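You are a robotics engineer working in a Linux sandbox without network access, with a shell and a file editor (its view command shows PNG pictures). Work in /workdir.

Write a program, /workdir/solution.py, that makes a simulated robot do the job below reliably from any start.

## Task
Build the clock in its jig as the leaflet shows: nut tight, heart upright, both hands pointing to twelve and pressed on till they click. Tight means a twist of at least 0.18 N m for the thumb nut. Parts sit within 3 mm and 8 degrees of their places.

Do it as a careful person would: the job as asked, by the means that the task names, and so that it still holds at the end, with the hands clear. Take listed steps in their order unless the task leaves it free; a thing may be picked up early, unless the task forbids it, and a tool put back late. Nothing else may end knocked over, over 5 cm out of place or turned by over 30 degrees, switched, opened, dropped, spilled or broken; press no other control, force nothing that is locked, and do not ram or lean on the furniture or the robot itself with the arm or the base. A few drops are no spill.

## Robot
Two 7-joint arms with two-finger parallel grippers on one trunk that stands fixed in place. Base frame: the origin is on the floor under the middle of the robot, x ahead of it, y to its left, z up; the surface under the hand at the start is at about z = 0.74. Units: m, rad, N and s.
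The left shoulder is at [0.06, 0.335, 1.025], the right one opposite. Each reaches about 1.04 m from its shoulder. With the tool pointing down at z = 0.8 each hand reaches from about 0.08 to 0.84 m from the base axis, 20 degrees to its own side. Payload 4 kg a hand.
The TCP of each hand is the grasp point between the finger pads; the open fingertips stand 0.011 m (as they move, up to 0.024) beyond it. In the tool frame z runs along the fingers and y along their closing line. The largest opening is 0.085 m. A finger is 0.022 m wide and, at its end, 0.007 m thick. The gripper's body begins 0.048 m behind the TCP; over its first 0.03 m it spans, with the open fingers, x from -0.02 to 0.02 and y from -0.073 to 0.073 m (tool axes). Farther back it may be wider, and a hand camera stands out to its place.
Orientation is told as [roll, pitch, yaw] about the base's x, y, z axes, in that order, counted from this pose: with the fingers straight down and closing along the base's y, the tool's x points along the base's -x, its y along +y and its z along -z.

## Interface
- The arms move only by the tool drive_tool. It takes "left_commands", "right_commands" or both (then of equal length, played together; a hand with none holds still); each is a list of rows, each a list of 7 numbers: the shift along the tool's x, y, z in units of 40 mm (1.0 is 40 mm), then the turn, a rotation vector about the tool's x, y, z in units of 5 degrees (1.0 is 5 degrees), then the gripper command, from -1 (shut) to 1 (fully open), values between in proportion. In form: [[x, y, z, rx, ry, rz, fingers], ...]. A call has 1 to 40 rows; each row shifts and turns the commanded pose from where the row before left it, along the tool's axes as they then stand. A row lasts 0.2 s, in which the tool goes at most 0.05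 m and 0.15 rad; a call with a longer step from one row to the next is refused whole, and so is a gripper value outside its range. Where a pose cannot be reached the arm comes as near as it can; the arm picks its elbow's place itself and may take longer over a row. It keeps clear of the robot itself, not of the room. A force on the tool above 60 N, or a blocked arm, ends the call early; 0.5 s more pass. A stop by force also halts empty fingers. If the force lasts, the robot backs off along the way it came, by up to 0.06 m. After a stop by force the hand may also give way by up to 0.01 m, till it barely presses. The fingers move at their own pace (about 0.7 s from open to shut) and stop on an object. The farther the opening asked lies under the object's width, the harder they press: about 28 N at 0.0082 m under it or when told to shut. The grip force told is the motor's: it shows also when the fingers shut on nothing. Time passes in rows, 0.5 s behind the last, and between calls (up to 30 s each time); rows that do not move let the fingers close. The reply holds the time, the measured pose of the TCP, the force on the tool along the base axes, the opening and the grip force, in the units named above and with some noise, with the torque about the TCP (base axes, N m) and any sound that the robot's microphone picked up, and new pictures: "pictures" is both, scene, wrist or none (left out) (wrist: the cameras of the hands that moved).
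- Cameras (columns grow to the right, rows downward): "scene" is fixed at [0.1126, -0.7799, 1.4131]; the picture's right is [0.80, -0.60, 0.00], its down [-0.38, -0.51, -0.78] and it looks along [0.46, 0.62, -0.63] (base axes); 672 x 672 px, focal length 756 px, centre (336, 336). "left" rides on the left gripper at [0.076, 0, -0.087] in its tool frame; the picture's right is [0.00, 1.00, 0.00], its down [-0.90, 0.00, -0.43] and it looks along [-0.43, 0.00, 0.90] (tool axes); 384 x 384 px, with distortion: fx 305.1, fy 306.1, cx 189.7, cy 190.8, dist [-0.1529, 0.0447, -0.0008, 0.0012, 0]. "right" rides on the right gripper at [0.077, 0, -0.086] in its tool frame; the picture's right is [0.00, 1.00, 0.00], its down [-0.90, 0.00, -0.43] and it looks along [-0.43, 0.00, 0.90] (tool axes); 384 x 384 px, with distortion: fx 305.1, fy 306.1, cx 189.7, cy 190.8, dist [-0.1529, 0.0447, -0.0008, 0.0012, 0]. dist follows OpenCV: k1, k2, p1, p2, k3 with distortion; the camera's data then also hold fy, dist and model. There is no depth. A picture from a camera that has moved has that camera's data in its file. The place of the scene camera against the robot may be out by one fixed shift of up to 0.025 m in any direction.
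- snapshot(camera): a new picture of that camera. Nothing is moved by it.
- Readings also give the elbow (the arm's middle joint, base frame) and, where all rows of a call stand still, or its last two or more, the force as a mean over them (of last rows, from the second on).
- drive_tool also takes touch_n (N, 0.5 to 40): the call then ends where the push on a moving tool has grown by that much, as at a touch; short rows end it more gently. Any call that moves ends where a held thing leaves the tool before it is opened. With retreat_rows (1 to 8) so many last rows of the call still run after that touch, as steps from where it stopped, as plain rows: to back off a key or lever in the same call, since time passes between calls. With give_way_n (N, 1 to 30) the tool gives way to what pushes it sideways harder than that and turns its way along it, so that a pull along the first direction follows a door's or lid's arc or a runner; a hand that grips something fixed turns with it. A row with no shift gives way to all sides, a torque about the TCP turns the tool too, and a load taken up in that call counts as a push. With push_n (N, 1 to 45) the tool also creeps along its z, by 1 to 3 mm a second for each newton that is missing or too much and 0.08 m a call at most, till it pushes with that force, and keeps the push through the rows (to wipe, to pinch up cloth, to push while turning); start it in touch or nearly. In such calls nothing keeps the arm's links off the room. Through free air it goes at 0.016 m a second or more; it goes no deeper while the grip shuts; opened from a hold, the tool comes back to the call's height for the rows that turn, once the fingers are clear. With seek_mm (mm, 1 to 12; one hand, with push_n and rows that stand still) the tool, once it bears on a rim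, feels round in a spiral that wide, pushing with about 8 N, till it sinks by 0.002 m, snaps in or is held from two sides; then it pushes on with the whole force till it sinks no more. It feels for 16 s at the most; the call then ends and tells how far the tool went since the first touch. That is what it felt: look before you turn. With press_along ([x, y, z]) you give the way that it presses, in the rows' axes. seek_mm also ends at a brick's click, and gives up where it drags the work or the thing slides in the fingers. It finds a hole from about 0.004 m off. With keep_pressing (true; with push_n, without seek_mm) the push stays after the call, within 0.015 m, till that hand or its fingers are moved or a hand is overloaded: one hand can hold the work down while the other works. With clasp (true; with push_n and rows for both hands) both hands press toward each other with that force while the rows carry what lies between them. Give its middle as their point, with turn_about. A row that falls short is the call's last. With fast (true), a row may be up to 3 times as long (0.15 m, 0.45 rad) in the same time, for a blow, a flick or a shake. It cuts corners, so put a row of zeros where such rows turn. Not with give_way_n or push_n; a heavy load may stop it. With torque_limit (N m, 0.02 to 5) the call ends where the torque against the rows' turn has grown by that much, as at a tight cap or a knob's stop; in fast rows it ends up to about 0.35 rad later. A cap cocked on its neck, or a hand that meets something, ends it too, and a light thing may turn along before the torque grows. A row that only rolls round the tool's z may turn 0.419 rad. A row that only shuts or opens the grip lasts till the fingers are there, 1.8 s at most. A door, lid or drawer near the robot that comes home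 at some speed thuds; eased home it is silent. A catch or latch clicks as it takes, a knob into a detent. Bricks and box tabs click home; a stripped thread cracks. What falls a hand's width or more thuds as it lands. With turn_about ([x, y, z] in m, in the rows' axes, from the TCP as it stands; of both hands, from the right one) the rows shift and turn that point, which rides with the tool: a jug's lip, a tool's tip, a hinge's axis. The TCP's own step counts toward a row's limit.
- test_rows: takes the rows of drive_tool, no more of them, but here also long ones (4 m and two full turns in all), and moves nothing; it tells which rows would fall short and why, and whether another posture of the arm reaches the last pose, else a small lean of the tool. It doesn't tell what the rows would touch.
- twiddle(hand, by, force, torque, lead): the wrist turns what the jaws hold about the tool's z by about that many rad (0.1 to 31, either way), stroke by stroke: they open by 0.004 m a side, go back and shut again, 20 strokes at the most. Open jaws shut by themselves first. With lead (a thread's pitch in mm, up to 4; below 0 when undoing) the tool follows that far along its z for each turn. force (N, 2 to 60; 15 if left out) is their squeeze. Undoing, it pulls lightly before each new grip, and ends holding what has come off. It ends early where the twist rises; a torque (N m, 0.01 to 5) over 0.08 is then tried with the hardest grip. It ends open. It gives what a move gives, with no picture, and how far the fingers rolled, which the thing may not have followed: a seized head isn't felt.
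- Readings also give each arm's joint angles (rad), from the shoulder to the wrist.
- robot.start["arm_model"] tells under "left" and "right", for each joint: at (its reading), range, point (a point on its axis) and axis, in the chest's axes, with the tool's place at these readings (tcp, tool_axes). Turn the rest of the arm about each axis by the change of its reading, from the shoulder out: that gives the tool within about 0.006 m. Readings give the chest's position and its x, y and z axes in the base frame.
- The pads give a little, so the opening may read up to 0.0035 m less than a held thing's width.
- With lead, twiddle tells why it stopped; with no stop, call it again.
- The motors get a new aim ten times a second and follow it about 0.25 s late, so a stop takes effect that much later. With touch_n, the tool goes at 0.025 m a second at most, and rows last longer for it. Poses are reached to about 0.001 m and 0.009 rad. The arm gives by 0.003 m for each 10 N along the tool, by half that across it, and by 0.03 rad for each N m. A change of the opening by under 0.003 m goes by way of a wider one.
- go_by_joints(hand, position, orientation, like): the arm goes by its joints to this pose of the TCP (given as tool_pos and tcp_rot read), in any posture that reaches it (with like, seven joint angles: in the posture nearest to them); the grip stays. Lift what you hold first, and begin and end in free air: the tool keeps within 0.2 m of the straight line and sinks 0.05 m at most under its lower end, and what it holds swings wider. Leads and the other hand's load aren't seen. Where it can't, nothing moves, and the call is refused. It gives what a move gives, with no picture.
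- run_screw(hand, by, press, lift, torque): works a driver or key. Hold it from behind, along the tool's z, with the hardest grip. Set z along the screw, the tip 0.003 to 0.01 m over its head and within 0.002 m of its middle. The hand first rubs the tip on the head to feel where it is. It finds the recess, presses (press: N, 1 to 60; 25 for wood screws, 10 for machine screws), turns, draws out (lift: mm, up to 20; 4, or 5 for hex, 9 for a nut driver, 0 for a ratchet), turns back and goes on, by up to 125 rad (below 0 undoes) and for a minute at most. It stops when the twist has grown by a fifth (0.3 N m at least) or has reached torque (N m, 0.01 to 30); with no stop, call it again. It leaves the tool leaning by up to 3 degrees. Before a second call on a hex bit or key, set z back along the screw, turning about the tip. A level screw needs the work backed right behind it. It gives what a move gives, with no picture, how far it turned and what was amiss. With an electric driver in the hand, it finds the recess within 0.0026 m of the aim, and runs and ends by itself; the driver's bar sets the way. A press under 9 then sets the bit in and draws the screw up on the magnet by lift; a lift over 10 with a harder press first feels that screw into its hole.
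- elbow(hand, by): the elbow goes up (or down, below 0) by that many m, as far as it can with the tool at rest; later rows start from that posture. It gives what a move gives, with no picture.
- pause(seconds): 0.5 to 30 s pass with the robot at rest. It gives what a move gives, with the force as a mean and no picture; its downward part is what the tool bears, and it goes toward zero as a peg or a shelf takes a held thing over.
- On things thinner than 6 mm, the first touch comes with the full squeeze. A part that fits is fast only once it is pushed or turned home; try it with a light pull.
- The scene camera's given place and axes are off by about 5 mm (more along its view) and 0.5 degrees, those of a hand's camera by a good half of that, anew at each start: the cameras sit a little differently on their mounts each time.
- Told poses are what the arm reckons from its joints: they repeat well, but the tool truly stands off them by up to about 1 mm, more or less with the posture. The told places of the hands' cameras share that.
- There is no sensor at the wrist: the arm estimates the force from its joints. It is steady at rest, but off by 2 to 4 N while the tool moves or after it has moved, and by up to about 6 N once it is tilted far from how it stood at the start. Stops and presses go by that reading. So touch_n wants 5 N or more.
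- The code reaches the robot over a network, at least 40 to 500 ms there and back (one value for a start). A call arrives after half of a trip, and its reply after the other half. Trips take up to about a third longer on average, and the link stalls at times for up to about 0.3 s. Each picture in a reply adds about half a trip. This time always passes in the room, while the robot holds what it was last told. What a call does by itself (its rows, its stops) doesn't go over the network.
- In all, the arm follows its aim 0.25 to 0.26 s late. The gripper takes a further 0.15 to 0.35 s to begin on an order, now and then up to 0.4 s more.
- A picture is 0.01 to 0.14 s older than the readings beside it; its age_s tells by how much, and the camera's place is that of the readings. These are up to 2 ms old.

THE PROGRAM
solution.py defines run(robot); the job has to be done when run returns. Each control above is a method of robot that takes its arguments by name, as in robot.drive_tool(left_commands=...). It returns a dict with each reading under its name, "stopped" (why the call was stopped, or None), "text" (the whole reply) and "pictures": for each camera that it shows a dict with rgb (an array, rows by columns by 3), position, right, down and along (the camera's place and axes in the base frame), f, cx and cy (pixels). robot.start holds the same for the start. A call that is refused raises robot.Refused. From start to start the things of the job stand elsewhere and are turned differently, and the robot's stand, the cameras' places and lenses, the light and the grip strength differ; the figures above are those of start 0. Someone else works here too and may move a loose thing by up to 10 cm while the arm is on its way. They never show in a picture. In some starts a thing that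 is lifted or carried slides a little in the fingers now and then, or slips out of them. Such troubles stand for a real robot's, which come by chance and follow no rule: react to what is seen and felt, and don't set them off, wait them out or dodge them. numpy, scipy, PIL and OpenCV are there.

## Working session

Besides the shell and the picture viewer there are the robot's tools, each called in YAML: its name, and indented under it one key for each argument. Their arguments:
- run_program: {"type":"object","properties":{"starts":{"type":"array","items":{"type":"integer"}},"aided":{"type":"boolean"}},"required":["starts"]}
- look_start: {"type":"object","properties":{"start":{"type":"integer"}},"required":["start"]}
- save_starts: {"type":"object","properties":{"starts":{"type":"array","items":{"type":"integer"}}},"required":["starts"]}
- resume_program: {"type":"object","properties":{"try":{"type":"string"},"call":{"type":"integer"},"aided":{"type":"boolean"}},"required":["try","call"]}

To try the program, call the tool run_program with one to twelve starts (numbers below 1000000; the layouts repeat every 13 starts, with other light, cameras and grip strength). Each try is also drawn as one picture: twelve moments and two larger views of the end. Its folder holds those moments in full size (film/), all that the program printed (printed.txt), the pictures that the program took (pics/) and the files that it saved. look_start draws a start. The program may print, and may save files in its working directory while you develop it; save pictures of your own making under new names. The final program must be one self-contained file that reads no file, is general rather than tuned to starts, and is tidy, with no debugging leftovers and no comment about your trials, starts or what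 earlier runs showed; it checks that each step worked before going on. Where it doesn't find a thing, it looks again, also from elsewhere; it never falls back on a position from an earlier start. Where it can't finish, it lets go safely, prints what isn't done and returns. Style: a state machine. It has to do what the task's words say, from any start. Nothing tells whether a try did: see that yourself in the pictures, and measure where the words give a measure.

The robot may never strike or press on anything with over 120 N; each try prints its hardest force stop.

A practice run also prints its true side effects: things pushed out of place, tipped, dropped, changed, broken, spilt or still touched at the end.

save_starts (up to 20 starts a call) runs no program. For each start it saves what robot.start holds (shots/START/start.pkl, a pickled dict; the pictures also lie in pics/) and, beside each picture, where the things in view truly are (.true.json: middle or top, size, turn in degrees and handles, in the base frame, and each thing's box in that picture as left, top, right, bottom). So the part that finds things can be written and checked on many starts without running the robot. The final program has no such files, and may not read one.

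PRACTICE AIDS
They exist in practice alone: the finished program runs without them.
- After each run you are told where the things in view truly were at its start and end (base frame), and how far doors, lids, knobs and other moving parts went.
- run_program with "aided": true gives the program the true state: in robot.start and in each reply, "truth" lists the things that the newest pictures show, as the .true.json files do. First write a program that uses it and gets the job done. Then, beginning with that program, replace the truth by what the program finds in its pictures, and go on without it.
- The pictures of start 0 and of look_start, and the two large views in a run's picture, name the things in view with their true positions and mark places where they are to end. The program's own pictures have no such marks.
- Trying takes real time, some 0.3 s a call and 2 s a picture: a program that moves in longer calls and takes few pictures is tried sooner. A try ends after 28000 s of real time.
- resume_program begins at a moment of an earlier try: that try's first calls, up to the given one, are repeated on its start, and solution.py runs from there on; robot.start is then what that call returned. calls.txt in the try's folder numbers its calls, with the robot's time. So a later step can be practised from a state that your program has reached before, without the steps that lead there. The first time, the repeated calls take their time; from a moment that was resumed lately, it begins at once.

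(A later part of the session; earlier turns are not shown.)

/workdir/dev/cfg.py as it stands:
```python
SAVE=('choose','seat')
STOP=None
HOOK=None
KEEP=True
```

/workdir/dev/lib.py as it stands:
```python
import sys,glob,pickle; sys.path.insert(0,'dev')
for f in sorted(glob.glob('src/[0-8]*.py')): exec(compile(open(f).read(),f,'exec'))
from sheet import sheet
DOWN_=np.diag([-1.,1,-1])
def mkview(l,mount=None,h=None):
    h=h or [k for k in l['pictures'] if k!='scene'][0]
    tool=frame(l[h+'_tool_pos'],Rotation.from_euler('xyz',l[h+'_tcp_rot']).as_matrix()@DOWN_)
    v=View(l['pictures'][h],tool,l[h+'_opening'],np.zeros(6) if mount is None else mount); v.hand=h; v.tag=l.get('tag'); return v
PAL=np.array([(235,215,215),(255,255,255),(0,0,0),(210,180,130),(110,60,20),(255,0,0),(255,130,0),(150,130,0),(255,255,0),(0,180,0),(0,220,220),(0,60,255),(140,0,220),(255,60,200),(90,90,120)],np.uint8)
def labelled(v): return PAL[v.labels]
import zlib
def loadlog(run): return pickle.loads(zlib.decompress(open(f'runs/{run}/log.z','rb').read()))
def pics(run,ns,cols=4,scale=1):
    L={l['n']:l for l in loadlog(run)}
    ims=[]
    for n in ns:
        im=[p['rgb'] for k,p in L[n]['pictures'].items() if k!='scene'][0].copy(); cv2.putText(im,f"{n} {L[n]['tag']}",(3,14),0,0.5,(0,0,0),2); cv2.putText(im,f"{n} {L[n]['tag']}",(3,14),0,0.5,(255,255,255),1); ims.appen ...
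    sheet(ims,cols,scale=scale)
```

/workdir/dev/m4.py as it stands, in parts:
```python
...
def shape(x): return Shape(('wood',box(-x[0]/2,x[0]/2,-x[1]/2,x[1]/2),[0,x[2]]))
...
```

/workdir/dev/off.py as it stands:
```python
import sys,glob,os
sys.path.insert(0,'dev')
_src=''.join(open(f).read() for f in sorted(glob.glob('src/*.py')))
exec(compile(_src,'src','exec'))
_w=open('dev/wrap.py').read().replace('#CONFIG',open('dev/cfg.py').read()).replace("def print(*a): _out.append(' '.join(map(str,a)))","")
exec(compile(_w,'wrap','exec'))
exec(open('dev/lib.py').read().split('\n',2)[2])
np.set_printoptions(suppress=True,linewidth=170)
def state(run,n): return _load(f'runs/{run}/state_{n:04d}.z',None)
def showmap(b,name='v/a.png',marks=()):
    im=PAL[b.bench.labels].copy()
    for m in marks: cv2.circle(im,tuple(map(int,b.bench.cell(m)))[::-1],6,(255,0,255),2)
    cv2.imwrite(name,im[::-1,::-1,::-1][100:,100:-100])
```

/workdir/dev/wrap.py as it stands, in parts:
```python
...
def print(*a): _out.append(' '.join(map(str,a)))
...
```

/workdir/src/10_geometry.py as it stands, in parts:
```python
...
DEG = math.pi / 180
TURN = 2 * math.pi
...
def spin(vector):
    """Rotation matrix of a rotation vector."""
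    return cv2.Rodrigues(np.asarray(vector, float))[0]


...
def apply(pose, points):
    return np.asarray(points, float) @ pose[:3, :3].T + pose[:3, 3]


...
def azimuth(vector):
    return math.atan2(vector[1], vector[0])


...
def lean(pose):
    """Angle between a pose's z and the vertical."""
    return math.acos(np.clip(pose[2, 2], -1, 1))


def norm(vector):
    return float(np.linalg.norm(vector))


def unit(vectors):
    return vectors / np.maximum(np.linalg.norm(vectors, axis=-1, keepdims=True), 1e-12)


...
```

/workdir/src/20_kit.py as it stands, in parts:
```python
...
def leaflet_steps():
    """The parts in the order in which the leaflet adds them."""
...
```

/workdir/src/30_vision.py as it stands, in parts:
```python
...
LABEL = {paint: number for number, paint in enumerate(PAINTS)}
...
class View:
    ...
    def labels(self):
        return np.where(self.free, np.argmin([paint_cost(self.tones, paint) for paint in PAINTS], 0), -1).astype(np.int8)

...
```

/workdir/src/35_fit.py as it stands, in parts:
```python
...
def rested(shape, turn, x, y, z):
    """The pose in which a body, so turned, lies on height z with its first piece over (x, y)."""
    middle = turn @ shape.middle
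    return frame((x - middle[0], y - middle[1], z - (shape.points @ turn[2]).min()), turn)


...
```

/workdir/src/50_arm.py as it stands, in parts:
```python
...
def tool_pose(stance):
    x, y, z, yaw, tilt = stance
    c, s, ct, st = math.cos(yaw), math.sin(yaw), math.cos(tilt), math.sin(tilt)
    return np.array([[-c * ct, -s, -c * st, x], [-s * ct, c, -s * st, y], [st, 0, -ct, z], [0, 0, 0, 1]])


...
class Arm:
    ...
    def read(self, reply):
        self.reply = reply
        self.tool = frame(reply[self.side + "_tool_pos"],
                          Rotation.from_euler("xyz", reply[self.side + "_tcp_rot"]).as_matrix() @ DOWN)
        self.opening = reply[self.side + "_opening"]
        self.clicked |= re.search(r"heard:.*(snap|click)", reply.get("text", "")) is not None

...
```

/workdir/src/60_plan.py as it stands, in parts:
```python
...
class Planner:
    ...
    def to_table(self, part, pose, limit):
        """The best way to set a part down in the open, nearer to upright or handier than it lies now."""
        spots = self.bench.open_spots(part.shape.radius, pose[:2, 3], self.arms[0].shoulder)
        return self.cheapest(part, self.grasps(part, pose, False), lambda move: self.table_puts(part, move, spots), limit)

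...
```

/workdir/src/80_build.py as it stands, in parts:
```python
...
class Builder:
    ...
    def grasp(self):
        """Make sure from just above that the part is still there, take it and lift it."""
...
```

```bash
cd /workdir && ls runs/013_start8/*.z | tr '\n' ' ' | cut -c1-900; cat > dev/tplan.py <<'E'
exec(open('dev/off.py').read())
b=state('013_start8',261); b.bench.labels[b.bench.labels>=0]=LABEL['table']; b.bench.distances=None
parts={p.name:p for p in leaflet_steps()}
rng=np.random.default_rng(1)
for name,ln in (('purple peg at 8',90),('square peg at 3',90),('purple peg at 8',48),('purple peg at 8',180),('heart peg at 12',90),('minute hand',180),('thumb nut',90),('movement',90)):
    part=parts[name]; out=[]
    for k in range(12):
        while True:
            x,y=rng.uniform(0.38,0.82),rng.uniform(-0.3,0.32)
            if norm([x-0.614,y+0.28])>0.15 and (x<0.74 or y>0): break
        rest=[r for r in part.rests if abs(math.acos(np.clip(r[2,2],-1,1))/DEG-ln)<1][0]
        pose=rested(part.shape,spin(Z*rng.uniform(0,TURN))@rest,x,y,0.74); s=''
        for hop in range(4):
            m=b.planner.to_table(part,pose,25)
            if m is None: s+='X'; break
            pose=tool_pose(m.put)@m.hold
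            tw=lambda st:(st[3]-azimuth(st[:3]-m.arm.shoulder)-m.arm.sign*math.pi)/DEG
            s+=f"{m.arm.side[0]}{m.cost:.0f}({tw(m.grasp):.0f},{m.grasp[4]/DEG:.0f}>{tw(m.put):.0f},{m.put[4]/DEG:.0f})"
            if lean(pose)<part.basin*DEG: break
            lv=min((90*DEG,180*DEG),key=lambda l:abs(l-lean(pose)))
            pose=rested(part.shape,spin(unit(np.cross(Z,pose[:3,2]))*(lv-lean(pose)))@pose[:3,:3],*apply(pose,part.shape.middle)[:2],0.74)
        out.append(s)
    print(name,ln,' | '.join(out))
E
python3 dev/tplan.py
```

```text
runs/013_start8/log.z runs/013_start8/state_0022.z runs/013_start8/state_0030.z runs/013_start8/state_0036.z runs/013_start8/state_0044.z runs/013_start8/state_0050.z runs/013_start8/state_0058.z runs/013_start8/state_0062.z runs/013_start8/state_0072.z runs/013_start8/state_0080.z runs/013_start8/state_0085.z runs/013_start8/state_0094.z runs/013_start8/state_0099.z runs/013_start8/state_0108.z runs/013_start8/state_0113.z runs/013_start8/state_0121.z runs/013_start8/state_0126.z runs/013_start8/state_0134.z runs/013_start8/state_0142.z runs/013_start8/state_0150.z runs/013_start8/state_0158.z runs/013_start8/state_0166.z runs/013_start8/state_0172.z runs/013_start8/state_0180.z runs/013_start8/state_0188.z runs/013_start8/state_0196.z runs/013_start8/state_0204.z runs/013_start8/state_0212.z runs/013_start8/state_0220.z runs/013_start8/state_0240.z runs/013_start8/state_0245.z runs/013
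purple peg at 8 90 l2(56,-35>-59,55) | l5(-19,0>60,0)l2(61,55>-88,-35) | l3(143,-25>-57,65) | r3(145,-25>-61,65) | r2(36,-35>57,55) | l2(-59,55>-33,-35) | l3(-11,-25>-60,65) | l2(-56,55>93,-35) | r2(-53,55>-85,-35) | l2(-46,-35>-60,55) | l5(21,0>-97,0)l2(-95,-35>61,55) | l5(55,0>-117,0)l2(-116,-35>-53,55)
square peg at 3 90 l4(-136,-25>67,65) | r2(-49,55>-79,-35) | l2(70,-35>-59,55) | l5(-60,12>-93,12)l2(-91,-35>-60,55) | l2(86,-35>-59,55) | r2(-107,-35>-58,55) | l5(-42,0>-94,0)l2(-93,-35>-61,55) | l3(-80,-25>71,65) | l5(57,0>-94,0)l2(-93,-35>-61,55) | l5(-19,0>59,0)l2(60,55>-60,-35) | l3(-55,-25>-57,65) | l3(105,-35>-55,55)
purple peg at 8 48 r1(-75,-12>-53,36) | r1(2,0>-58,48) | r0(44,12>63,-36) | r0(-32,-25>54,23) | r0(4,-25>57,23) | r0(57,32>-56,-16) | r1(-74,0>-59,48) | l1(-45,32>-1,-16) | r0(22,12>-79,-36) | r0(-64,22>-4,-26) | r1(4,12>-87,-36) | l1(-34,32>1,-16)
purple peg at 8 180 r7(-58,42>-1,-38)l2(-99,-35>-69,55) | l6(-58,42>76,-38)l2(-101,-35>72,55) | l7(-60,42>59,-38)l2(62,55>-60,-35) | l7(-48,42>66,-38)l2(-112,-35>-56,55) | l7(-55,42>80,-38)l2(-95,-35>61,55) | r7(-59,42>-8,-38)l2(-100,-35>-73,55) | l7(66,42>83,-38)l2(-93,-35>-61,55) | r7(-60,55>10,-35)l2(-74,-35>72,55) | l7(60,42>81,-38)l2(-95,-35>60,55) | l7(49,55>67,-35)l2(-111,-35>-56,55) | l6(-52,42>69,-38)l2(-108,-35>71,55) | l7(58,55>57,-35)l2(60,55>-60,-35)
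heart peg at 12 90 r2(112,-35>-55,55) | l2(105,-35>-59,55) | l3(104,-35>-55,55) | l2(95,-35>-58,55) | l5(-49,12>-94,12)l2(-93,-35>63,55) | r2(-109,-25>-63,65) | r2(90,-35>-70,55) | r2(96,-35>57,55) | l5(-28,12>-94,12)l2(-93,-35>63,55) | l2(-55,55>-86,-35) | r6(12,0>-142,0)r3(-142,-25>-63,65) | l7(120,-35>68,-35)l2(-110,-35>-54,55)
minute hand 180 l7(50,42>65,-38)l2(68,42>-83,-38) | l7(41,-35>-85,55)r2(17,22>-103,-38) | l7(64,42>80,-38)l2(84,22>-95,-38) | r8(43,42>-30,-38)l2(47,32>-103,-38) | l6(-55,42>79,-38)l2(82,22>80,-38) | r7(-57,42>-1,-38)l2(80,42>-71,-38) | l7(61,42>56,-38)l2(59,32>56,-38) | l8(-78,42>56,-38)r3(-13,22>-99,-38) | l6(71,42>76,-38)l2(79,42>-72,-38) | l6(70,42>74,-38)l2(77,42>-73,-38) | l7(47,42>56,-38)l2(59,32>56,-38) | l7(-67,42>73,-38)l2(76,32>-75,-38)
thumb nut 90 r2(-12,-35>-63,55) | l2(40,32>81,-38) | l2(-42,22>-6,-38) | l3(56,-35>-59,55) | r2(47,42>-86,-38) | r2(-56,-35>-55,55) | r7(-153,-25>-5,-25)l2(70,42>67,-38) | l2(-90,32>72,-38) | l3(49,-12>65,65) | l3(-3,0>-59,65) | l2(92,-35>-57,55) | r3(-10,-25>-58,65)
movement 90 r3(-10,42>-82,-38) | r3(81,32>-65,-38) | r3(32,32>-90,-38) | r3(27,42>-84,-38) | r3(96,32>-96,-38) | l3(-68,42>-75,-38) | l3(-43,42>-59,-38) | r3(-66,22>-65,-38) | l4(68,42>-75,-38) | r3(-37,42>-99,-38) | r5(-52,12>72,65) | r4(-25,0>68,65)
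```

```bash
cd /workdir && wc -l src/*.py && cat build.sh dev/cfg.py && cat src/10_geometry.py src/20_kit.py
```

```text
  165 src/10_geometry.py
  139 src/20_kit.py
  144 src/30_vision.py
  226 src/35_fit.py
  173 src/40_bench.py
  266 src/50_arm.py
  186 src/60_plan.py
  490 src/80_build.py
 1789 total
#!/bin/bash
# usage: build.sh final | build.sh [extra config file]
cd /workdir
if [ "$1" = final ]; then cat src/*.py > solution.py; else
python3 - "$@" <<'P'
import sys,glob
s=''.join(open(f).read() for f in sorted(glob.glob('src/*.py')))
cfg=open('dev/cfg.py').read()+''.join(open(a).read() if a.endswith('.py') else a+'\n' for a in sys.argv[1:])
open('solution.py','w').write(s+open('dev/wrap.py').read().replace('#CONFIG',cfg))
P
fi
python3 -c "import ast;ast.parse(open('/workdir/solution.py').read())" && wc -l solution.py
SAVE=('choose','seat')
STOP=None
HOOK=None
KEEP=True
import itertools
import math
import re
from collections import Counter
from dataclasses import dataclass
from enum import Enum, auto
from functools import cache, cached_property

import cv2
import numpy as np
from scipy.spatial.transform import Rotation

MM = 0.001
DEG = math.pi / 180
TURN = 2 * math.pi
X, Y, Z = np.eye(3)


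# ---------------------------------------------------------------- geometry

def spin(vector):
    """Rotation matrix of a rotation vector."""
    return cv2.Rodrigues(np.asarray(vector, float))[0]


def spin_vector(rotation):
    """Rotation vector of a rotation matrix."""
    return Rotation.from_matrix(rotation).as_rotvec()


def frame(origin=(0, 0, 0), axes=None):
    """A 4 x 4 pose."""
    pose = np.eye(4)
    pose[:3, 3] = origin
    if axes is not None:
        pose[:3, :3] = axes
    return pose


def upright(x, y, z, yaw=0.0):
    return frame((x, y, z), spin(Z * yaw))


def apply(pose, points):
    return np.asarray(points, float) @ pose[:3, :3].T + pose[:3, 3]


def inverse(pose):
    return frame(-pose[:3, :3].T @ pose[:3, 3], pose[:3, :3].T)


def azimuth(vector):
    return math.atan2(vector[1], vector[0])


def heading(angle):
    return np.array([math.cos(angle), math.sin(angle), 0.0])


def wrap(angle, period=TURN):
    return (angle + period / 2) % period - period / 2


def lean(pose):
    """Angle between a pose's z and the vertical."""
    return math.acos(np.clip(pose[2, 2], -1, 1))


def norm(vector):
    return float(np.linalg.norm(vector))


def unit(vectors):
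    return vectors / np.maximum(np.linalg.norm(vectors, axis=-1, keepdims=True), 1e-12)


def ring(radius, x=0.0, y=0.0, corners=32):
    angles = np.arange(corners) * TURN / corners
    return np.c_[x + radius * np.cos(angles), y + radius * np.sin(angles)]


def box(x0, x1, y0, y1):
    return np.array([[x0, y0], [x1, y0], [x1, y1], [x0, y1]], float)


def square(side, x=0.0, y=0.0):
    return box(x - side / 2, x + side / 2, y - side / 2, y + side / 2)


class Shape:
    """A body made of convex pieces.

    A piece is (paint, outline, levels), in mm: an anticlockwise outline, raised through levels
    that are a height or a (height, scale of the outline).
    """

    def __init__(self, *pieces):
        self.paints = [piece[0] for piece in pieces]
        self.corners, planes, ends, faces, owner = [], [], [], [], []
        for index, (_, outline, levels) in enumerate(pieces):
            outline = np.asarray(outline, float)
            middle, n, first = outline.mean(0), len(outline), sum(map(len, planes))
            levels = [level if isinstance(level, tuple) else (level, 1.0) for level in levels]
            low = np.array([np.c_[middle + (outline - middle) * s, np.full(n, z)] for z, s in levels]) * MM
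            beside = np.roll(low, -1, 1)
            normals = unit(np.cross(beside[:-1] - low[:-1], low[1:] - low[:-1])).reshape(-1, 3)
            sides = np.c_[normals, -(normals * low[:-1].reshape(-1, 3)).sum(1)]
            planes.append(np.vstack([sides, [0, 0, -1, low[0, 0, 2]], [0, 0, 1, -low[-1, 0, 2]]]))
            side = first + np.arange(len(sides)).reshape(-1, n)
            band = np.vstack([np.full(n, first + len(sides)), side, np.full(n, first + len(sides) + 1)])
            ends += [np.stack([low, beside], 2).reshape(-1, 2, 3), np.stack([low[:-1], low[1:]], 2).reshape(-1, 2, 3)]
            faces += [np.c_[band[:-1].ravel(), band[1:].ravel()], np.c_[side.ravel(), np.roll(side, 1, 1).ravel()]]
            owner += [index] * (2 * len(sides) + n)
            self.corners.append(low.reshape(-1, 3))
        self.first = np.cumsum([0] + [len(p) for p in planes[:-1]])
        self.planes, self.ends, self.faces = np.vstack(planes), np.vstack(ends), np.vstack(faces)
        self.owner = np.array(owner)
        self.sharp = (self.planes[self.faces[:, 0], :3] * self.planes[self.faces[:, 1], :3]).sum(1) < 0.7
        self.points = np.vstack(self.corners)
        self.middle = self.corners[0].mean(0)
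        self.radius = np.linalg.norm(self.points[:, :2], axis=1).max()

    @cached_property
    def wire(self):
        """Points along all edges, 3 mm apart or so."""
        shares = np.linspace(0, 1, 24)[:, None, None]
        points = (self.ends[:, 0] * shares + self.ends[:, 1] * (1 - shares)).reshape(-1, 3)
        return points[np.unique(np.round(points / (3 * MM)), axis=0, return_index=True)[1]]

    def height(self, points):
        """Signed distance of points from every face's plane."""
        return points @ self.planes[:, :3].T + self.planes[:, 3]

    def gaps(self, points):
        """A lower bound of each point's distance from each piece, below zero inside it."""
        return np.maximum.reduceat(self.height(points), self.first, axis=1)

    def hides(self, eye, points, swell=-0.05 * MM):
        """Whether the body stands between the eye and each point."""
        start, end = self.height(eye[None]) - swell, self.height(points) - swell
        crossing = start / np.where(np.abs(start - end) < 1e-12, 1e-12, start - end)
        enter = np.where(start > 0, np.where(end < 0, crossing, 2.0), 0.0)
        leave = np.where((start <= 0) & (end > 0), crossing, 1.0)
        return (np.maximum.reduceat(enter, self.first, axis=1)
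                < np.minimum.reduceat(leave, self.first, axis=1)).any(1)

    def edges(self, eye, spacing):
        """Evenly spaced places on the edges that the eye sees: (edge numbers, fractions along them)."""
        front = (self.height(eye[None])[0] > 0)[self.faces]
        seen = np.flatnonzero((front[:, 0] != front[:, 1]) | (front.all(1) & self.sharp))
        along = self.ends[seen, 1] - self.ends[seen, 0]
        length = np.linalg.norm(np.cross(along, unit(self.ends[seen, 0] - eye)), axis=1) + 1e-9
        total = np.cumsum(length)
        marks = np.arange(spacing / 2, total[-1], spacing)
        which = np.searchsorted(total, marks)
        edge, fraction = seen[which], 1 - (total[which] - marks) / length[which]
        points = self.on_edges(edge, fraction)
        gaps = self.gaps(points)
        gaps[np.arange(len(edge)), self.owner[edge]] = 1.0
        keep = (gaps.min(1) > 0.05 * MM) & ~self.hides(eye, points)
        return edge[keep], fraction[keep]

    def on_edges(self, edge, fraction):
        return self.ends[edge, 0] + (self.ends[edge, 1] - self.ends[edge, 0]) * fraction[:, None]


# ---------------------------------------------------------------- the kit
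# Each body has its origin under its middle, z up and x toward twelve o'clock. Sizes are in mm.

def stem(outline):
    return "wood", outline, [(0, 0.75), 1.2, 9]


def lobe(side):
    points = np.vstack([ring(5.95, 3.3, side * 5.7, 24), [-10.8, 0]])
    return "red", cv2.convexHull(np.float32(points))[:, 0], [8.5, 22]


def clock_hand(paint, height, width, length, thickness):
    blade = [(3, -2.5), (0.7 * length, -width), (length, 0), (0.7 * length, width), (3, 2.5)]
    return [(paint, ring(7.95), [0, height]), (paint, blade, [0.3, thickness])]


def hole(outline, height):
    return "hole", outline, [height + 0.06, height + 0.1]


def hour_place(hour):
    return 80 * heading(-hour * 30 * DEG)[:2]


def jig_shape():
    pieces = [("wood", square(149), [0, 10]), ("wood", box(-36.3, -28.6, -28.6, 28.6), [10, 20]),
              ("steel", ring(2.3, -46, 0, 12), [10, 35])]
    for side in (1, -1):
        pieces.append(("white", box(-11, 11, *sorted((side * 74, side * 95))), [0, 2.5]))
        pieces.append(("wood", box(28.6, 36.3, *sorted((side * 9.7, side * 28.6))), [10, 20]))
        for end in (1, -1):
            pieces.append(("wood", box(*sorted((end * 14.3, end * 36.3)), *sorted((side * 28.6, side * 36.3))), [10, 20]))
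            pieces.append(("wood", ring(8, end * 56, side * 56, 24), [10, 26]))
    return Shape(*pieces)


def dial_shape():
    holes = [hole(ring(3.9, *hour_place(h), 16) if h % 3 else square(7.95, *hour_place(h)), 10) for h in range(12)]
    return Shape(("wood", ring(100, corners=72), [0, 10]), ("yellow", ring(21), [9.5, 19.3]),
                 hole(ring(3.2, -46, 0, 16), 10), hole(ring(4.1, corners=16), 19.3), *holes)


JIG, DIAL = jig_shape(), dial_shape()
PLAIN_DIAL = Shape(("wood", ring(100, corners=72), [0, 10]), ("yellow", ring(21), [9.5, 19.3]))
BOARD = Shape(("wood", box(-70, 70, -90, 90), [0, 14]),
              *(hole(ring(3.9, x, y, 16), 14) for x in (-50, 0, 50) for y in (-69, -23, 23, 69)))
LEAFLET = Shape(("white", box(0, 297, -210, 210), [-3, 0]))
BEHIND_LEAFLET = Shape(("white", box(-5, 305, -213, 213), [-260, 2]))
LEAFLET_FROM_JIG = frame((0.194, 0, 0), spin(Y * -60 * DEG))
MOVEMENT = Shape(("black", square(56), [0, 16.3]), ("black", box(27, 44, -8.5, 8.5), [0, 4]),
                 ("brass", ring(4, corners=12), [16, 43]), ("white", ring(2.8, corners=12), [42, 57]),
                 ("brass", ring(1.4, corners=8), [56, 62]))
NUT = Shape(("brass", ring(13, corners=12), [0, 9.3]), hole(ring(4.1, corners=16), 9.3))
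SQUARE = Shape(("black", square(17.7), [8.6, 21.7]), stem(square(7.6)))
HEART = Shape(lobe(1), lobe(-1), stem(square(7.6)))
HOUR_HAND = Shape(*clock_hand("blue", 10.2, 7.9, 46, 3), hole(ring(2.3, corners=12), 10))
MINUTE_HAND = Shape(*clock_hand("red", 12, 6, 68, 2.2))


def round_peg(paint):
    return Shape((paint, ring(9.9), [8.5, 19.6, (22.5, 0.86), (23.4, 0.3)]), stem(ring(3.85, corners=16)))


def tipped(directions, leans):
    """The turns of a part that leans by each angle toward each of its own directions; both in degrees."""
    return [spin(heading((direction + 90) * DEG) * angle * DEG) for angle in leans
            for direction in directions[:1 if angle in (0, 180) else None]]


@dataclass
class Grip:
    """A way for the pads to hold a part."""

    angle: float            # direction (degrees) of the closing line in the part; None if any will do
    band: tuple             # the pads touch between these heights (mm)
    pieces: tuple = (0,)    # the pieces of its shape that they touch
    anchor: tuple = (0, 0)  # the middle of the touch (mm), seen from above
    seats: bool = True      # whether it can be seated so


@dataclass(eq=False)
class Part:
    name: str
    kind: str
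    shape: Shape
    period: float           # the turn about its axis after which it is the same; 0 if it is round
    rests: list             # the ways it can lie
    grips: list
    tilts: tuple            # least and most tilt (degrees) of the tool that seats it
    seat: float             # height (mm) of its place above the underside of the dial
    entry: float            # how far (mm) above its place it first meets the clock
    force: float            # the push (N) that takes it home
    basin: float = 45       # let go leaning by less than this (degrees), it comes to rest upright
    hour: int = 0

    @property
    def paint(self):
        return self.shape.paints[0]

    def span(self, grip, turn):
        """From where to where the part, so turned in the tool frame, reaches along the closing line."""
        across = np.vstack([self.shape.corners[piece] for piece in grip.pieces]) @ turn[1]
        return across.min(), across.max()

    def difference(self, one, other):
        """Angle between two poses, the part's symmetry left out."""
        tip = math.acos(np.clip(one[:3, 2] @ other[:3, 2], -1, 1))
        if not self.period:
            return tip
        return max(tip, abs(wrap(azimuth(other[:3, :3].T @ one[:3, 0]), self.period)))


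def peg(name, shape, period, sides, grips, hour):
    return Part(f"{name} peg at {hour}", "peg", shape, period, tipped(sides, (0, 24, 48, 90, 180)), grips,
                tilts=(-35, 40), seat=1.5, entry=8.5, force=10, basin=3, hour=hour)


def hand(name, shape, height, seat):
    grips = [Grip(angle, (0, height)) for angle in (78, 90, 102)] + [Grip(0, (0, 7), (0, 1), seats=False)]
    return Part(name, "hand", shape, TURN, tipped([90, -90], [0, 90, 180]), grips,
                tilts=(-12, 32), seat=seat, entry=45.7 - seat, force=20, basin=35)


def leaflet_steps():
    """The parts in the order in which the leaflet adds them."""
    edges = [Grip(90 - angle, (0, 16.3), anchor=20 * side * heading(angle * DEG)[:2], seats=False)
             for angle in (0, 90) for side in (1, -1)]
    colours = (("teal", 5), ("green", 4), ("yellow", 2), ("orange", 1), ("brown", 11), ("pink", 10), ("purple", 8), ("blue", 7))
    return [Part("movement", "movement", MOVEMENT, TURN, tipped([90, 180, 270], [0, 90]) + tipped([0, 90, 180, 270], [122]),
                 [Grip(90, (0, 16.3)), *edges], tilts=(-12, 32), seat=-16.3, entry=10, force=8),
            Part("dial", "dial", DIAL, TURN, [], [Grip(None, (10, 19.3), (1,))], tilts=(-12, 25), seat=0, entry=45.7, force=8),
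            Part("thumb nut", "nut", NUT, TURN / 12, tipped([15], [0, 90]), [Grip(angle, (0, 9.3)) for angle in range(15, 180, 30)],
                 tilts=(-25, 32), seat=25.3, entry=20.4, force=4),
            *(peg("square", SQUARE, TURN / 4, [0], [Grip(angle, (8.5, 22)) for angle in (0, 90)], hour) for hour in (3, 6, 9)),
            peg("heart", HEART, TURN, range(0, 360, 45), [Grip(angle, (8.5, 22), (0, 1)) for angle in (0, 45, 90, 135)], 12),
            *(peg(paint, round_peg(paint), 0, [0], [Grip(None, (8.5, 21))], hour) for paint, hour in colours),
            hand("hour hand", HOUR_HAND, 10, 29.3), hand("minute hand", MINUTE_HAND, 12, 40)]
```

```bash
cd /workdir && cat src/80_build.py | head -520
```

```text
# ---------------------------------------------------------------- the job

TABLE_HEIGHT = 0.74
SURVEY_PLACES = {"left": ((0.45, 0.45), (0.75, 0.45), (0.72, 0.15), (0.45, 0.15)),
                 "right": ((0.45, -0.5), (0.72, -0.5), (0.70, -0.15), (0.45, -0.15))}
SURVEY_SHIFTS = ((0, 0), (0.04, 0.12), (-0.04, -0.12))
CALIBRATION_VIEWS = ((0.24, 0, 25), (0.22, 85, 10), (0.22, -85, 10), (0.19, 0, -5))     # distance, twist, tilt
SLANTS = ((0, -5 * DEG), (75 * DEG, 50 * DEG), (-75 * DEG, 50 * DEG))                   # twist, tilt
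NUT_TORQUE = 0.27
NUT_DOWN = 19.3 * MM    # height of the tight nut above the underside of the dial


class State(Enum):
    SURVEY = auto()
    CALIBRATE = auto()
    FIND_JIG = auto()
    CHOOSE = auto()
    LOCATE = auto()
    PLAN = auto()
    GRASP = auto()
    SET_DOWN = auto()
    ALIGN = auto()
    POINT = auto()
    SEAT = auto()
    CHECK = auto()
    TIGHTEN = auto()
    INSPECT = auto()
    RECOVER = auto()
    FINISH = auto()
    DONE = auto()


# How often a state may be entered for one part before the job is given up.
PATIENCE = {State.SURVEY: 4, State.LOCATE: 30, State.TIGHTEN: 4, State.INSPECT: 4, State.RECOVER: 14}


class Builder:
    """The state machine: each state is a method that does its step, checks it and gives the next state."""

    def __init__(self, robot):
        self.robot = robot
        self.bench = Bench(TABLE_HEIGHT)
        self.arms = self.right, self.left = [Arm(robot, side, self.bench) for side in ("right", "left")]
        self.planner = Planner(self.arms, self.bench)
        self.steps = leaflet_steps()
        self.movement, self.dial, self.nut = self.steps[:3]
        self.state, self.visits = State.SURVEY, Counter()
        self.arm = self.right       # the arm at work
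        self.part = self.pose = self.move = None        # the part in question, where it lies and how it is to be moved
        self.hints = {}             # where to look first for a part
        self.clicked = set()        # the hands that were heard to click
        self.overview, self.views = [], []
        self.misses = 0             # seatings that failed since the part was taken
        self.blocker = None         # a part that keeps the fingers from another
        self.suspects = []          # paints and places that were looked at for being in the way
        self.ready = self.tight = self.inspected = False

    def run(self):
        while self.state is not State.DONE:
            self.visits[self.state, self.part] += 1
            if self.visits[self.state, self.part] > PATIENCE.get(self.state, math.inf):
                self.state = State.FINISH
            try:
                self.state = getattr(self, self.state.name.lower())()
            except (Trouble, self.robot.Refused) as trouble:
                print(f"{self.state.name}{' ' + self.part.name if self.part else ''}: {trouble}")
                self.state = State.RECOVER

    # ---- helpers

    def use(self, arm):
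        """Take an arm to work, with the other one out of the way."""
        if arm is not self.arm and norm(self.arm.stance - self.arm.home) > 0.01:
            self.arm.travel(self.arm.home, WIDE)
        self.arm = arm
        return arm

    def on_table(self, spot):
        return np.r_[spot[:2], self.bench.top]

    def redraw(self):
        self.bench.wipe()
        for arm, view in self.overview:
            view.remount(arm.mount)
            self.bench.add(view, grace=0)

    def waiting(self):
        return [part for part in self.steps if part not in self.bench.built]

    def seat_of(self, part):
        """Where a part belongs."""
        bench = self.bench
        if part is self.movement:
            return bench.jig @ upright(0, 0, 10 * MM)
        if part is self.dial:
            spindle = bench.built[self.movement][:3, 3]
            return upright(*spindle[:2], bench.jig[2, 3] + 26.3 * MM, azimuth(spindle - apply(bench.jig, [-46 * MM, 0, 0])))
        place = hour_place(part.hour) * MM if part.hour else (0, 0)
        return bench.built[self.dial] @ upright(*place, part.seat * MM)

    def in_place(self, part, pose):
        seat = self.seat_of(part)
        off = pose[:3, 3] - seat[:3, 3]
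        turned = lean(pose) if part is self.nut else part.difference(pose, seat)
        return norm(off[:2]) < 2.6 * MM and -9 * MM < off[2] < 2.6 * MM and turned < (7 if part in self.clicked else 5.5) * DEG

    def under_dial(self, points):
        """Whether any of the points is where the dial will cover it or bar the way to it."""
        return np.linalg.norm(points[:, :2] - self.bench.jig[:2, 3], axis=1).min() < 0.106

    def sight_dial(self, views, others=()):
        """Put the dial where these views show it, so that their errors cancel."""
        bodies = [*self.bench.bodies(but=self.dial), *others]
        pose, agree = fit(DIAL, self.bench.built[self.dial], views, (1.5, 1.5, 0.5, 0, 0, 0.4), (6, 4, 2, 1.5), others=bodies)
        if agree > 0.5:
            self.bench.built[self.dial] = pose
        return agree > 0.5

    def measure(self, part, views):
        """The pose of a part if the views show it in its place."""
        pose, agree = fit(part.shape, self.seat_of(part), views, (1, 1, 2, 0, 0, 3 * bool(part.period)),
                          others=self.bench.bodies(but=part))
        return pose if agree > 0.55 and self.in_place(part, pose) else None

    def suspect(self, parts, place, reach):
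        """Turn to the nearest of these parts that may reach to so near a place, unless it was looked at before."""
        near = [(norm(spot - place) - np.ptp(part.shape.points[:, 0]) / 2, part, spot)
                for part in parts for spot in self.bench.spots(part) if norm(spot - place) > 0.008
                and all(paint != part.paint or norm(spot - old) > 0.012 for paint, old in self.suspects)]
        distance, part, spot = min(near, key=lambda found: found[0], default=(math.inf, None, None))
        if distance < reach:
            self.suspects.append((part.paint, spot))
            self.part, self.hints[part] = part, spot
        return distance < reach

    def look_at_clock(self, *directions):
        target = self.bench.jig[:3, 3] + 0.03 * Z
        return [self.use(self.right).look(target, 0.21, twist * DEG, tilt * DEG) for twist, tilt in directions]

    def look_again(self, reason, spot):
        print(f"the {self.part.name} {reason}")
        self.hints[self.part] = spot[:2]
        return State.LOCATE

    def carry(self, height):
        """Bring the part over where it is to be put, and see how it sits in the fingers there."""
        part, move, arm = self.part, self.move, self.arm
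        view = arm.travel(arm.above(move.put, height), picture=True)
        hold, agree = find_hold(part, move.hold, view)
        if agree > 0.35:
            move.hold, arm.load = hold, apply(hold, part.shape.points[::3])
        return view, agree > 0.35

    def release(self):
        """Open the fingers a little and go up; gives the view from there."""
        self.arm.load = EMPTY
        self.arm.grip(min(max(self.arm.opening + 2 * MM, self.move.width) + 6 * MM, WIDE))
        self.arm.rise(0.04, picture=True)
        return self.arm.view()

    # ---- states

    def survey(self):
        """Picture the whole table from above, each time from a little elsewhere."""
        shift = SURVEY_SHIFTS[(self.visits[State.SURVEY, self.part] - 1) % len(SURVEY_SHIFTS)]
        self.overview = [(arm, self.use(arm).look(self.on_table(np.add(place, shift)), 0.4))
                         for arm in (self.left, self.right) for place in SURVEY_PLACES[arm.side]]
        self.redraw()
        if self.ready:
            return State.LOCATE
        self.bench.jig = self.bench.find_plate(JIG, TURN / 2)[1]
        self.bench.leaflet = self.bench.jig @ LEAFLET_FROM_JIG
        return State.CALIBRATE

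    def calibrate(self):
        """Find how the hands' cameras sit, each from several views of a large thing."""
        for arm, shapes in ((self.left, (BOARD, JIG)), (self.right, (DIAL, JIG))):
            for shape in shapes:
                _, pose = self.bench.find_plate(shape, DEG if shape is DIAL else TURN / 2)
                views = [self.use(arm).look(pose[:3, 3], distance, twist * DEG, tilt * DEG)
                         for distance, twist, tilt in CALIBRATION_VIEWS]
                mount = np.zeros(6)
                if shape is DIAL:
                    _, agree = fit_dial(pose, views, mount)
                else:
                    _, agree = fit(shape, pose, views, (12, 12, 1, 0, 0, 5), (16, 12, 8, 5, 3, 2, 1.5), mount=mount)
                if agree > 0.65:
                    arm.mount = mount
                    break
            else:
                raise Trouble(f"the {arm.side} camera's views do not agree")
        self.redraw()
        return State.FIND_JIG

    def find_jig(self):
        """Measure the jig, and the leaflet behind it."""
        pose, views = self.bench.jig, self.look_at_clock((0, 25), (-60, 10))
        pose, agree = max((fit(JIG, pose @ upright(0, 0, 0, turn), views, (6, 6, 1, 0, 0, 4), (8, 5, 3, 2, 1.5))
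                           for turn in (0, TURN / 2)), key=lambda result: result[1])
        if agree < 0.5:
            raise Trouble("the jig is not seen clearly")
        self.bench.jig = pose
        self.bench.leaflet, _ = max((fit(LEAFLET, pose @ upright(0, aside * MM, 0) @ LEAFLET_FROM_JIG,
                                         [view for _, view in self.overview], (10, 10, 0, 0, 0, 2), (14, 10, 6, 3))
                                     for aside in (-30, -15, 0, 15, 30)), key=lambda result: result[1])
        self.redraw()
        self.bench.add(views[0])
        self.ready = True
        return State.CHOOSE

    def choose(self):
        """Take up the leaflet's next step, or first a part that the dial would cover."""
        waiting = self.waiting()
        if self.nut not in waiting and not self.tight:
            return State.TIGHTEN
        if not waiting:
            self.part = None
            return State.FINISH if self.inspected else State.INSPECT
        self.part = waiting[0]
        if self.part in (self.movement, self.dial):
            self.suspect(self.steps[2:], self.bench.jig[:2, 3], 0.106)
        return State.LOCATE

    def locate(self):
        """Look closely at the places where the part may be, until it is found."""
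        part, tried = self.part, []
        due = part is self.waiting()[0]
        while len(tried) < (7 if due else 1):
            if part in self.hints:
                spots = [self.hints.pop(part)]
            elif part is self.dial:
                spots = [self.bench.find_plate(DIAL, DEG)[1][:2, 3], self.bench.jig[:2, 3]]
            else:
                spots = self.bench.spots(part)
            spot = next((spot for spot in spots if all(norm(spot - old) > 0.012 for old in tried)), None)
            if spot is None:
                break
            tried.append(spot)
            self.pose = self.examine(spot)
            if self.pose is not None:
                return State.PLAN
        return State.SURVEY if due else State.CHOOSE

    def examine(self, spot):
        """The pose of the part if it lies near the spot, from a view from above and one aslant."""
        part, floors = self.part, self.bench.floors(spot)
        at_seat = part is self.waiting()[0] and norm(self.seat_of(part)[:2, 3] - spot) < 0.015
        if at_seat:
            floors += [self.seat_of(part)[2, 3] + height * MM for height in (0, min(part.entry, 10))]
        target = np.r_[spot, np.mean(floors) + 0.01]
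        distance = 0.24 if part in (self.movement, self.dial) else 0.19
        arm = self.use(min(self.arms, key=lambda arm: arm.viewpoint(target, distance)[1] + 40 * arm.shyness))
        self.views = [arm.look(target, distance)]
        self.bench.add(self.views[0])
        if part is not self.dial and not at_seat:
            spot = min(self.bench.spots(part), key=lambda other: norm(other - spot), default=None)
            if spot is None or norm(spot - target[:2]) > 0.035:
                return None
        slant = min(SLANTS, key=lambda slant: arm.viewpoint(target, distance, *slant)[1] + 5 * abs(slant[0]))
        self.views.append(arm.look(target, distance, *slant))
        if at_seat and self.dial in self.bench.built:
            self.sight_dial(self.views)
        if at_seat and (pose := self.measure(part, self.views)) is not None:
            return pose
        if part is self.dial:
            pose, agree = search_dial(self.views, self.bench.top)
            return pose if agree > 0.6 else None
        pose, score, agree = search_pose(part, self.views, spot, floors)
        return pose if score > 0.45 and agree > 0.45 and has_paint(self.views[0], part, pose) else None

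    def plan(self):
        """Choose a move to the seat or, if there is no good one, to a handier place on the table."""
        part, pose = self.part, self.pose
        due = part is self.waiting()[0]
        if not due and part is not self.blocker and not self.under_dial(apply(pose, part.shape.points)):
            return State.CHOOSE
        if due and self.in_place(part, pose) and (part.kind != "hand" or part in self.clicked):
            self.bench.built[part] = pose
            return State.CHOOSE
        self.bench.add(self.views[0], without=[(part.shape, pose)])
        limit = 6 + 3 * self.visits[State.SET_DOWN, part]
        move = due and self.planner.to_seat(part, pose, self.seat_of(part), limit) or self.planner.to_table(part, pose, 25)
        self.bench.add(self.views[0])
        if move is None or move.crowding > 2:
            others = [other for other in self.waiting()[1:] if other is not part and other is not self.dial]
            if self.suspect(others, apply(pose, part.shape.middle)[:2], np.ptp(part.shape.points[:, 1]) / 2 + 0.02):
                self.blocker = self.part
                return State.LOCATE
        if move is None:
            raise Trouble("there is no way to take it")
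        self.move = move
        return State.GRASP

    def grasp(self):
        """Make sure from just above that the part is still there, take it and lift it."""
        part, move, arm = self.part, self.move, self.use(self.move.arm)
        self.planner.failed.append(move.grasp)
        view = arm.travel(arm.above(move.grasp, 0.04), move.opening, picture=True)
        pose, agree = fit(part.shape, self.pose, [view], (2, 2, 0.2, 0, 0, 2 * bool(part.period)), (6, 4, 2, 1.5),
                          others=self.bench.bodies())
        if agree < 0.4 or (part is not self.dial and likeness(view, part.shape, pose)[0] < 0.35):
            return self.look_again("is no longer where it was", apply(self.pose, part.shape.middle))
        if not arm.lower(arm.stance_of(pose @ inverse(move.hold))):
            raise Trouble("the fingers meet something on the way to it")
        move.hold[(0, 2), 3] = (inverse(arm.tool) @ pose)[(0, 2), 3]
        arm.grip(SHUT)
        if not -5.5 * MM < arm.opening - move.width < 2 * MM:
            raise Trouble(f"the fingers closed to {arm.opening / MM:.0f} mm on it")
        self.planner.failed.pop()
        self.bench.erase(part.shape, pose)
        self.bench.tallest, self.misses, self.blocker = Bench.LOOSE, 0, None
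        arm.load, arm.held, arm.clicked = apply(move.hold, part.shape.points[::3]), arm.opening, False
        arm.rise(0.03)
        return State.ALIGN if move.final else State.SET_DOWN

    def set_down(self):
        """Put the part on the table, to be taken anew."""
        part, move, arm = self.part, self.move, self.arm
        self.carry(0.03)
        put = move.put.copy()
        if abs(upright_tilt(move.hold) - put[4]) < 15 * DEG and part.kind == "peg":
            put[4] = upright_tilt(move.hold)
        arm.lower(raised(put, self.bench.top - MM - arm.points(put)[:, 2].min()), near=3 * MM)
        self.hints[part] = apply(arm.tool @ move.hold, part.shape.middle)[:2]
        if part is self.movement:
            self.bench.tallest = Bench.TALL
        self.release()
        return State.LOCATE

    def align(self):
        """Bring the part just over its seat, and aim anew by a picture of both."""
        part, move, arm = self.part, self.move, self.arm
        view, seen = self.carry((part.entry + 12) * MM)
        if not seen:
            raise Trouble("it is not seen clearly in the fingers")
        held, shift = [(part.shape, arm.tool @ move.hold)], np.eye(4)
        if part is self.movement:
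            jig, agree = fit(JIG, self.bench.jig, [view], (1.5, 1.5, 0.5, 0, 0, 0.4), (6, 4, 2, 1.5), others=held)
            shift = jig @ inverse(self.bench.jig) if agree > 0.4 else shift
        elif part is not self.dial:
            self.sight_dial([view], held)
        seat = shift @ self.seat_of(part)
        move.put = min(seatings(arm, part, move.hold, seat), key=lambda stance: abs(stance[3] - move.put[3]))
        if arm.strain(move.put) > 1.05 or self.planner.crowding(move.put, move.width) > 15:
            raise Trouble("it cannot be seated as it lies in the fingers now")
        over = arm.above(move.put, (part.entry + 8) * MM)
        arm.drive(arm.line(np.r_[over[:2], max(over[2], arm.stance[2]), over[3:]]))
        return State.POINT if part.kind == "hand" else State.SEAT

    def point(self):
        """Thread a hand onto its shaft, short of the click, and turn it till it is seen to point to twelve."""
        part, move, arm, seat = self.part, self.move, self.arm, self.seat_of(self.part)
        arm.lower(raised(move.put, 4 * MM))
        for _ in range(0 if arm.clicked else 3):
            arm.drive([], still=1, picture=True)
            hold, agree = find_hold(part, move.hold, arm.view())
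            off = wrap(azimuth(seat[:3, 0]) - azimuth((arm.tool @ hold)[:3, 0]))
            if agree < 0.35 or abs(off) < 2 * DEG:
                break
            turn = upright(*seat[:3, 3], off) @ frame(-seat[:3, 3])
            move.hold, move.put = hold, arm.stance_of(turn @ tool_pose(move.put))
            arm.drive(arm.line(np.r_[move.put[:2], arm.stance[2], move.put[3:]]))
        return State.SEAT

    def seat(self):
        """Lower the part into its seat, feel for the way in if it stands on a rim, and press it home."""
        part, arm = self.part, self.arm
        arm.lower(raised(self.move.put, -3 * MM), near=6 * MM)
        if not self.push_home(2.5 * MM):
            arm.press(10, seek_mm=4)
            found = "it sank" in (arm.reply["stopped"] or "")
            if not self.push_home(5 * MM if found and part.kind == "peg" else 2.5 * MM):
                self.misses += 1
                arm.rise(0.02)
                if self.misses >= 3:
                    raise Trouble("it does not go into its seat")
                return State.ALIGN
        if part.force > 8 and not arm.clicked:
            arm.press(part.force)
        return State.CHECK

    def push_home(self, within):
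        """Press the part down for as long as it sinks; tells whether it is so near the depth of its seat then."""
        arm = self.arm
        for _ in range(6):
            before = arm.tool[2, 3]
            arm.press(min(self.part.force, 8))
            if arm.tool[2, 3] - self.move.put[2] < within or arm.clicked and self.part.kind == "hand":
                return True
            if before - arm.tool[2, 3] < 2 * MM:
                break
        return False

    def check(self):
        """Let go, and see that the part sits where it belongs."""
        part = self.part
        if self.arm.clicked:
            self.clicked.add(part)
        views = [self.release()]
        if part in (self.movement, self.dial):
            views = self.look_at_clock((0, 25), (-60, 5))
        else:
            self.sight_dial(views)
        pose = self.measure(part, views)
        if pose is None or part.kind == "hand" and part not in self.clicked:
            return self.look_again("is not seen to be in its place", self.seat_of(part)[:3, 3])
        self.bench.built[part] = pose
        return State.CHOOSE

    def tighten(self):
        """Run the nut down its thread with the fingers, till it takes the full twist and turns no more."""
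        arm, dial = self.use(self.right), self.bench.built[self.dial]
        stance = arm.stance_of(tool_pose([*apply(dial, [0, 0, NUT_DOWN + finger_tip(0.025) + 2.7 * MM]), math.pi, 0]))
        arm.travel(arm.above(stance, 0.03), 0.036)
        if not arm.lower(stance):
            raise Trouble("the fingers meet something on the way to it")
        if self.visits[State.TIGHTEN, self.part] > 1:
            arm.twiddle(-4, NUT_TORQUE * 2)
        tight = any(arm.twiddle(31, NUT_TORQUE) for _ in range(10))
        arm.grip(0.04)
        arm.rise(0.04)
        views = self.look_at_clock((0, 25), (-60, -5))
        self.sight_dial(views)
        down = self.bench.built[self.dial] @ upright(0, 0, NUT_DOWN)
        pose, agree = fit(NUT, down @ upright(0, 0, 3 * MM), views, (1, 1, 3, 0, 0, 10))
        if not tight or agree < 0.4 or pose[2, 3] - down[2, 3] > 2.5 * MM:
            raise Trouble("it is not down and tight")
        self.bench.built[self.nut], self.tight = down, True
        return State.CHOOSE

    def inspect(self):
        """Look the whole clock over, and take up again any peg or hand that is not in its place."""
        views = self.look_at_clock((0, 25), (-70, 0), (70, 0))
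        self.sight_dial(views)
        astray = [part for part in self.steps[3:] if self.measure(part, views) is None]
        for part in astray:
            print(f"the {part.name} is not seen to be in its place")
            del self.bench.built[part]
        self.bench.add(views[0])
        self.inspected = not astray
        return State.CHOOSE

    def recover(self):
        """Get the hand clear; then set down what it holds, or look around where things went wrong."""
        arm = self.arm
        arm.resync()
        if len(arm.load):
            arm.rise(0.01)
            self.move.put = self.planner.unload(self.part, self.move)
            if self.move.put is not None:
                return State.SET_DOWN
            self.put_down_here()
        if self.part in (self.movement, self.dial):
            self.bench.tallest = Bench.TALL
        self.suspects.clear()
        arm.grip(min(max(arm.opening + 6 * MM, 0.02), WIDE))
        arm.rise(0.02)
        if not self.ready:
            return State.SURVEY
        if self.part in self.waiting():
            here = arm.stance[:2].copy()
            self.bench.add(arm.look(self.on_table(here), 0.3), grace=1)
            near = [spot for spot in self.bench.spots(self.part) if norm(spot - here) < 0.12 and self.part is not self.dial]
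            self.hints[self.part] = min(near, key=lambda spot: norm(spot - here), default=here)
        return State.CHOOSE

    def put_down_here(self):
        """Lower what is held onto whatever is under it, and let go."""
        arm = self.arm
        arm.lower(raised(arm.stance, self.bench.top - arm.points(arm.stance)[:, 2].min()))
        self.release()

    def finish(self):
        """Let go, take the hands away and tell what is left undone."""
        try:
            if len(self.arm.load):
                self.put_down_here()
            for arm in (self.arm, *self.arms):
                if norm(arm.stance - arm.home) > 0.01:
                    arm.travel(arm.home, WIDE)
        except (Trouble, self.robot.Refused) as trouble:
            print(f"the hands are not clear: {trouble}")
        undone = [f"fit the {part.name}" for part in self.waiting()] + ["tighten the nut"] * (not self.tight)
        print("Not done: " + ", ".join(undone) if undone else "The clock is built.")
        return State.DONE


def run(robot):
    Builder(robot).run()
```

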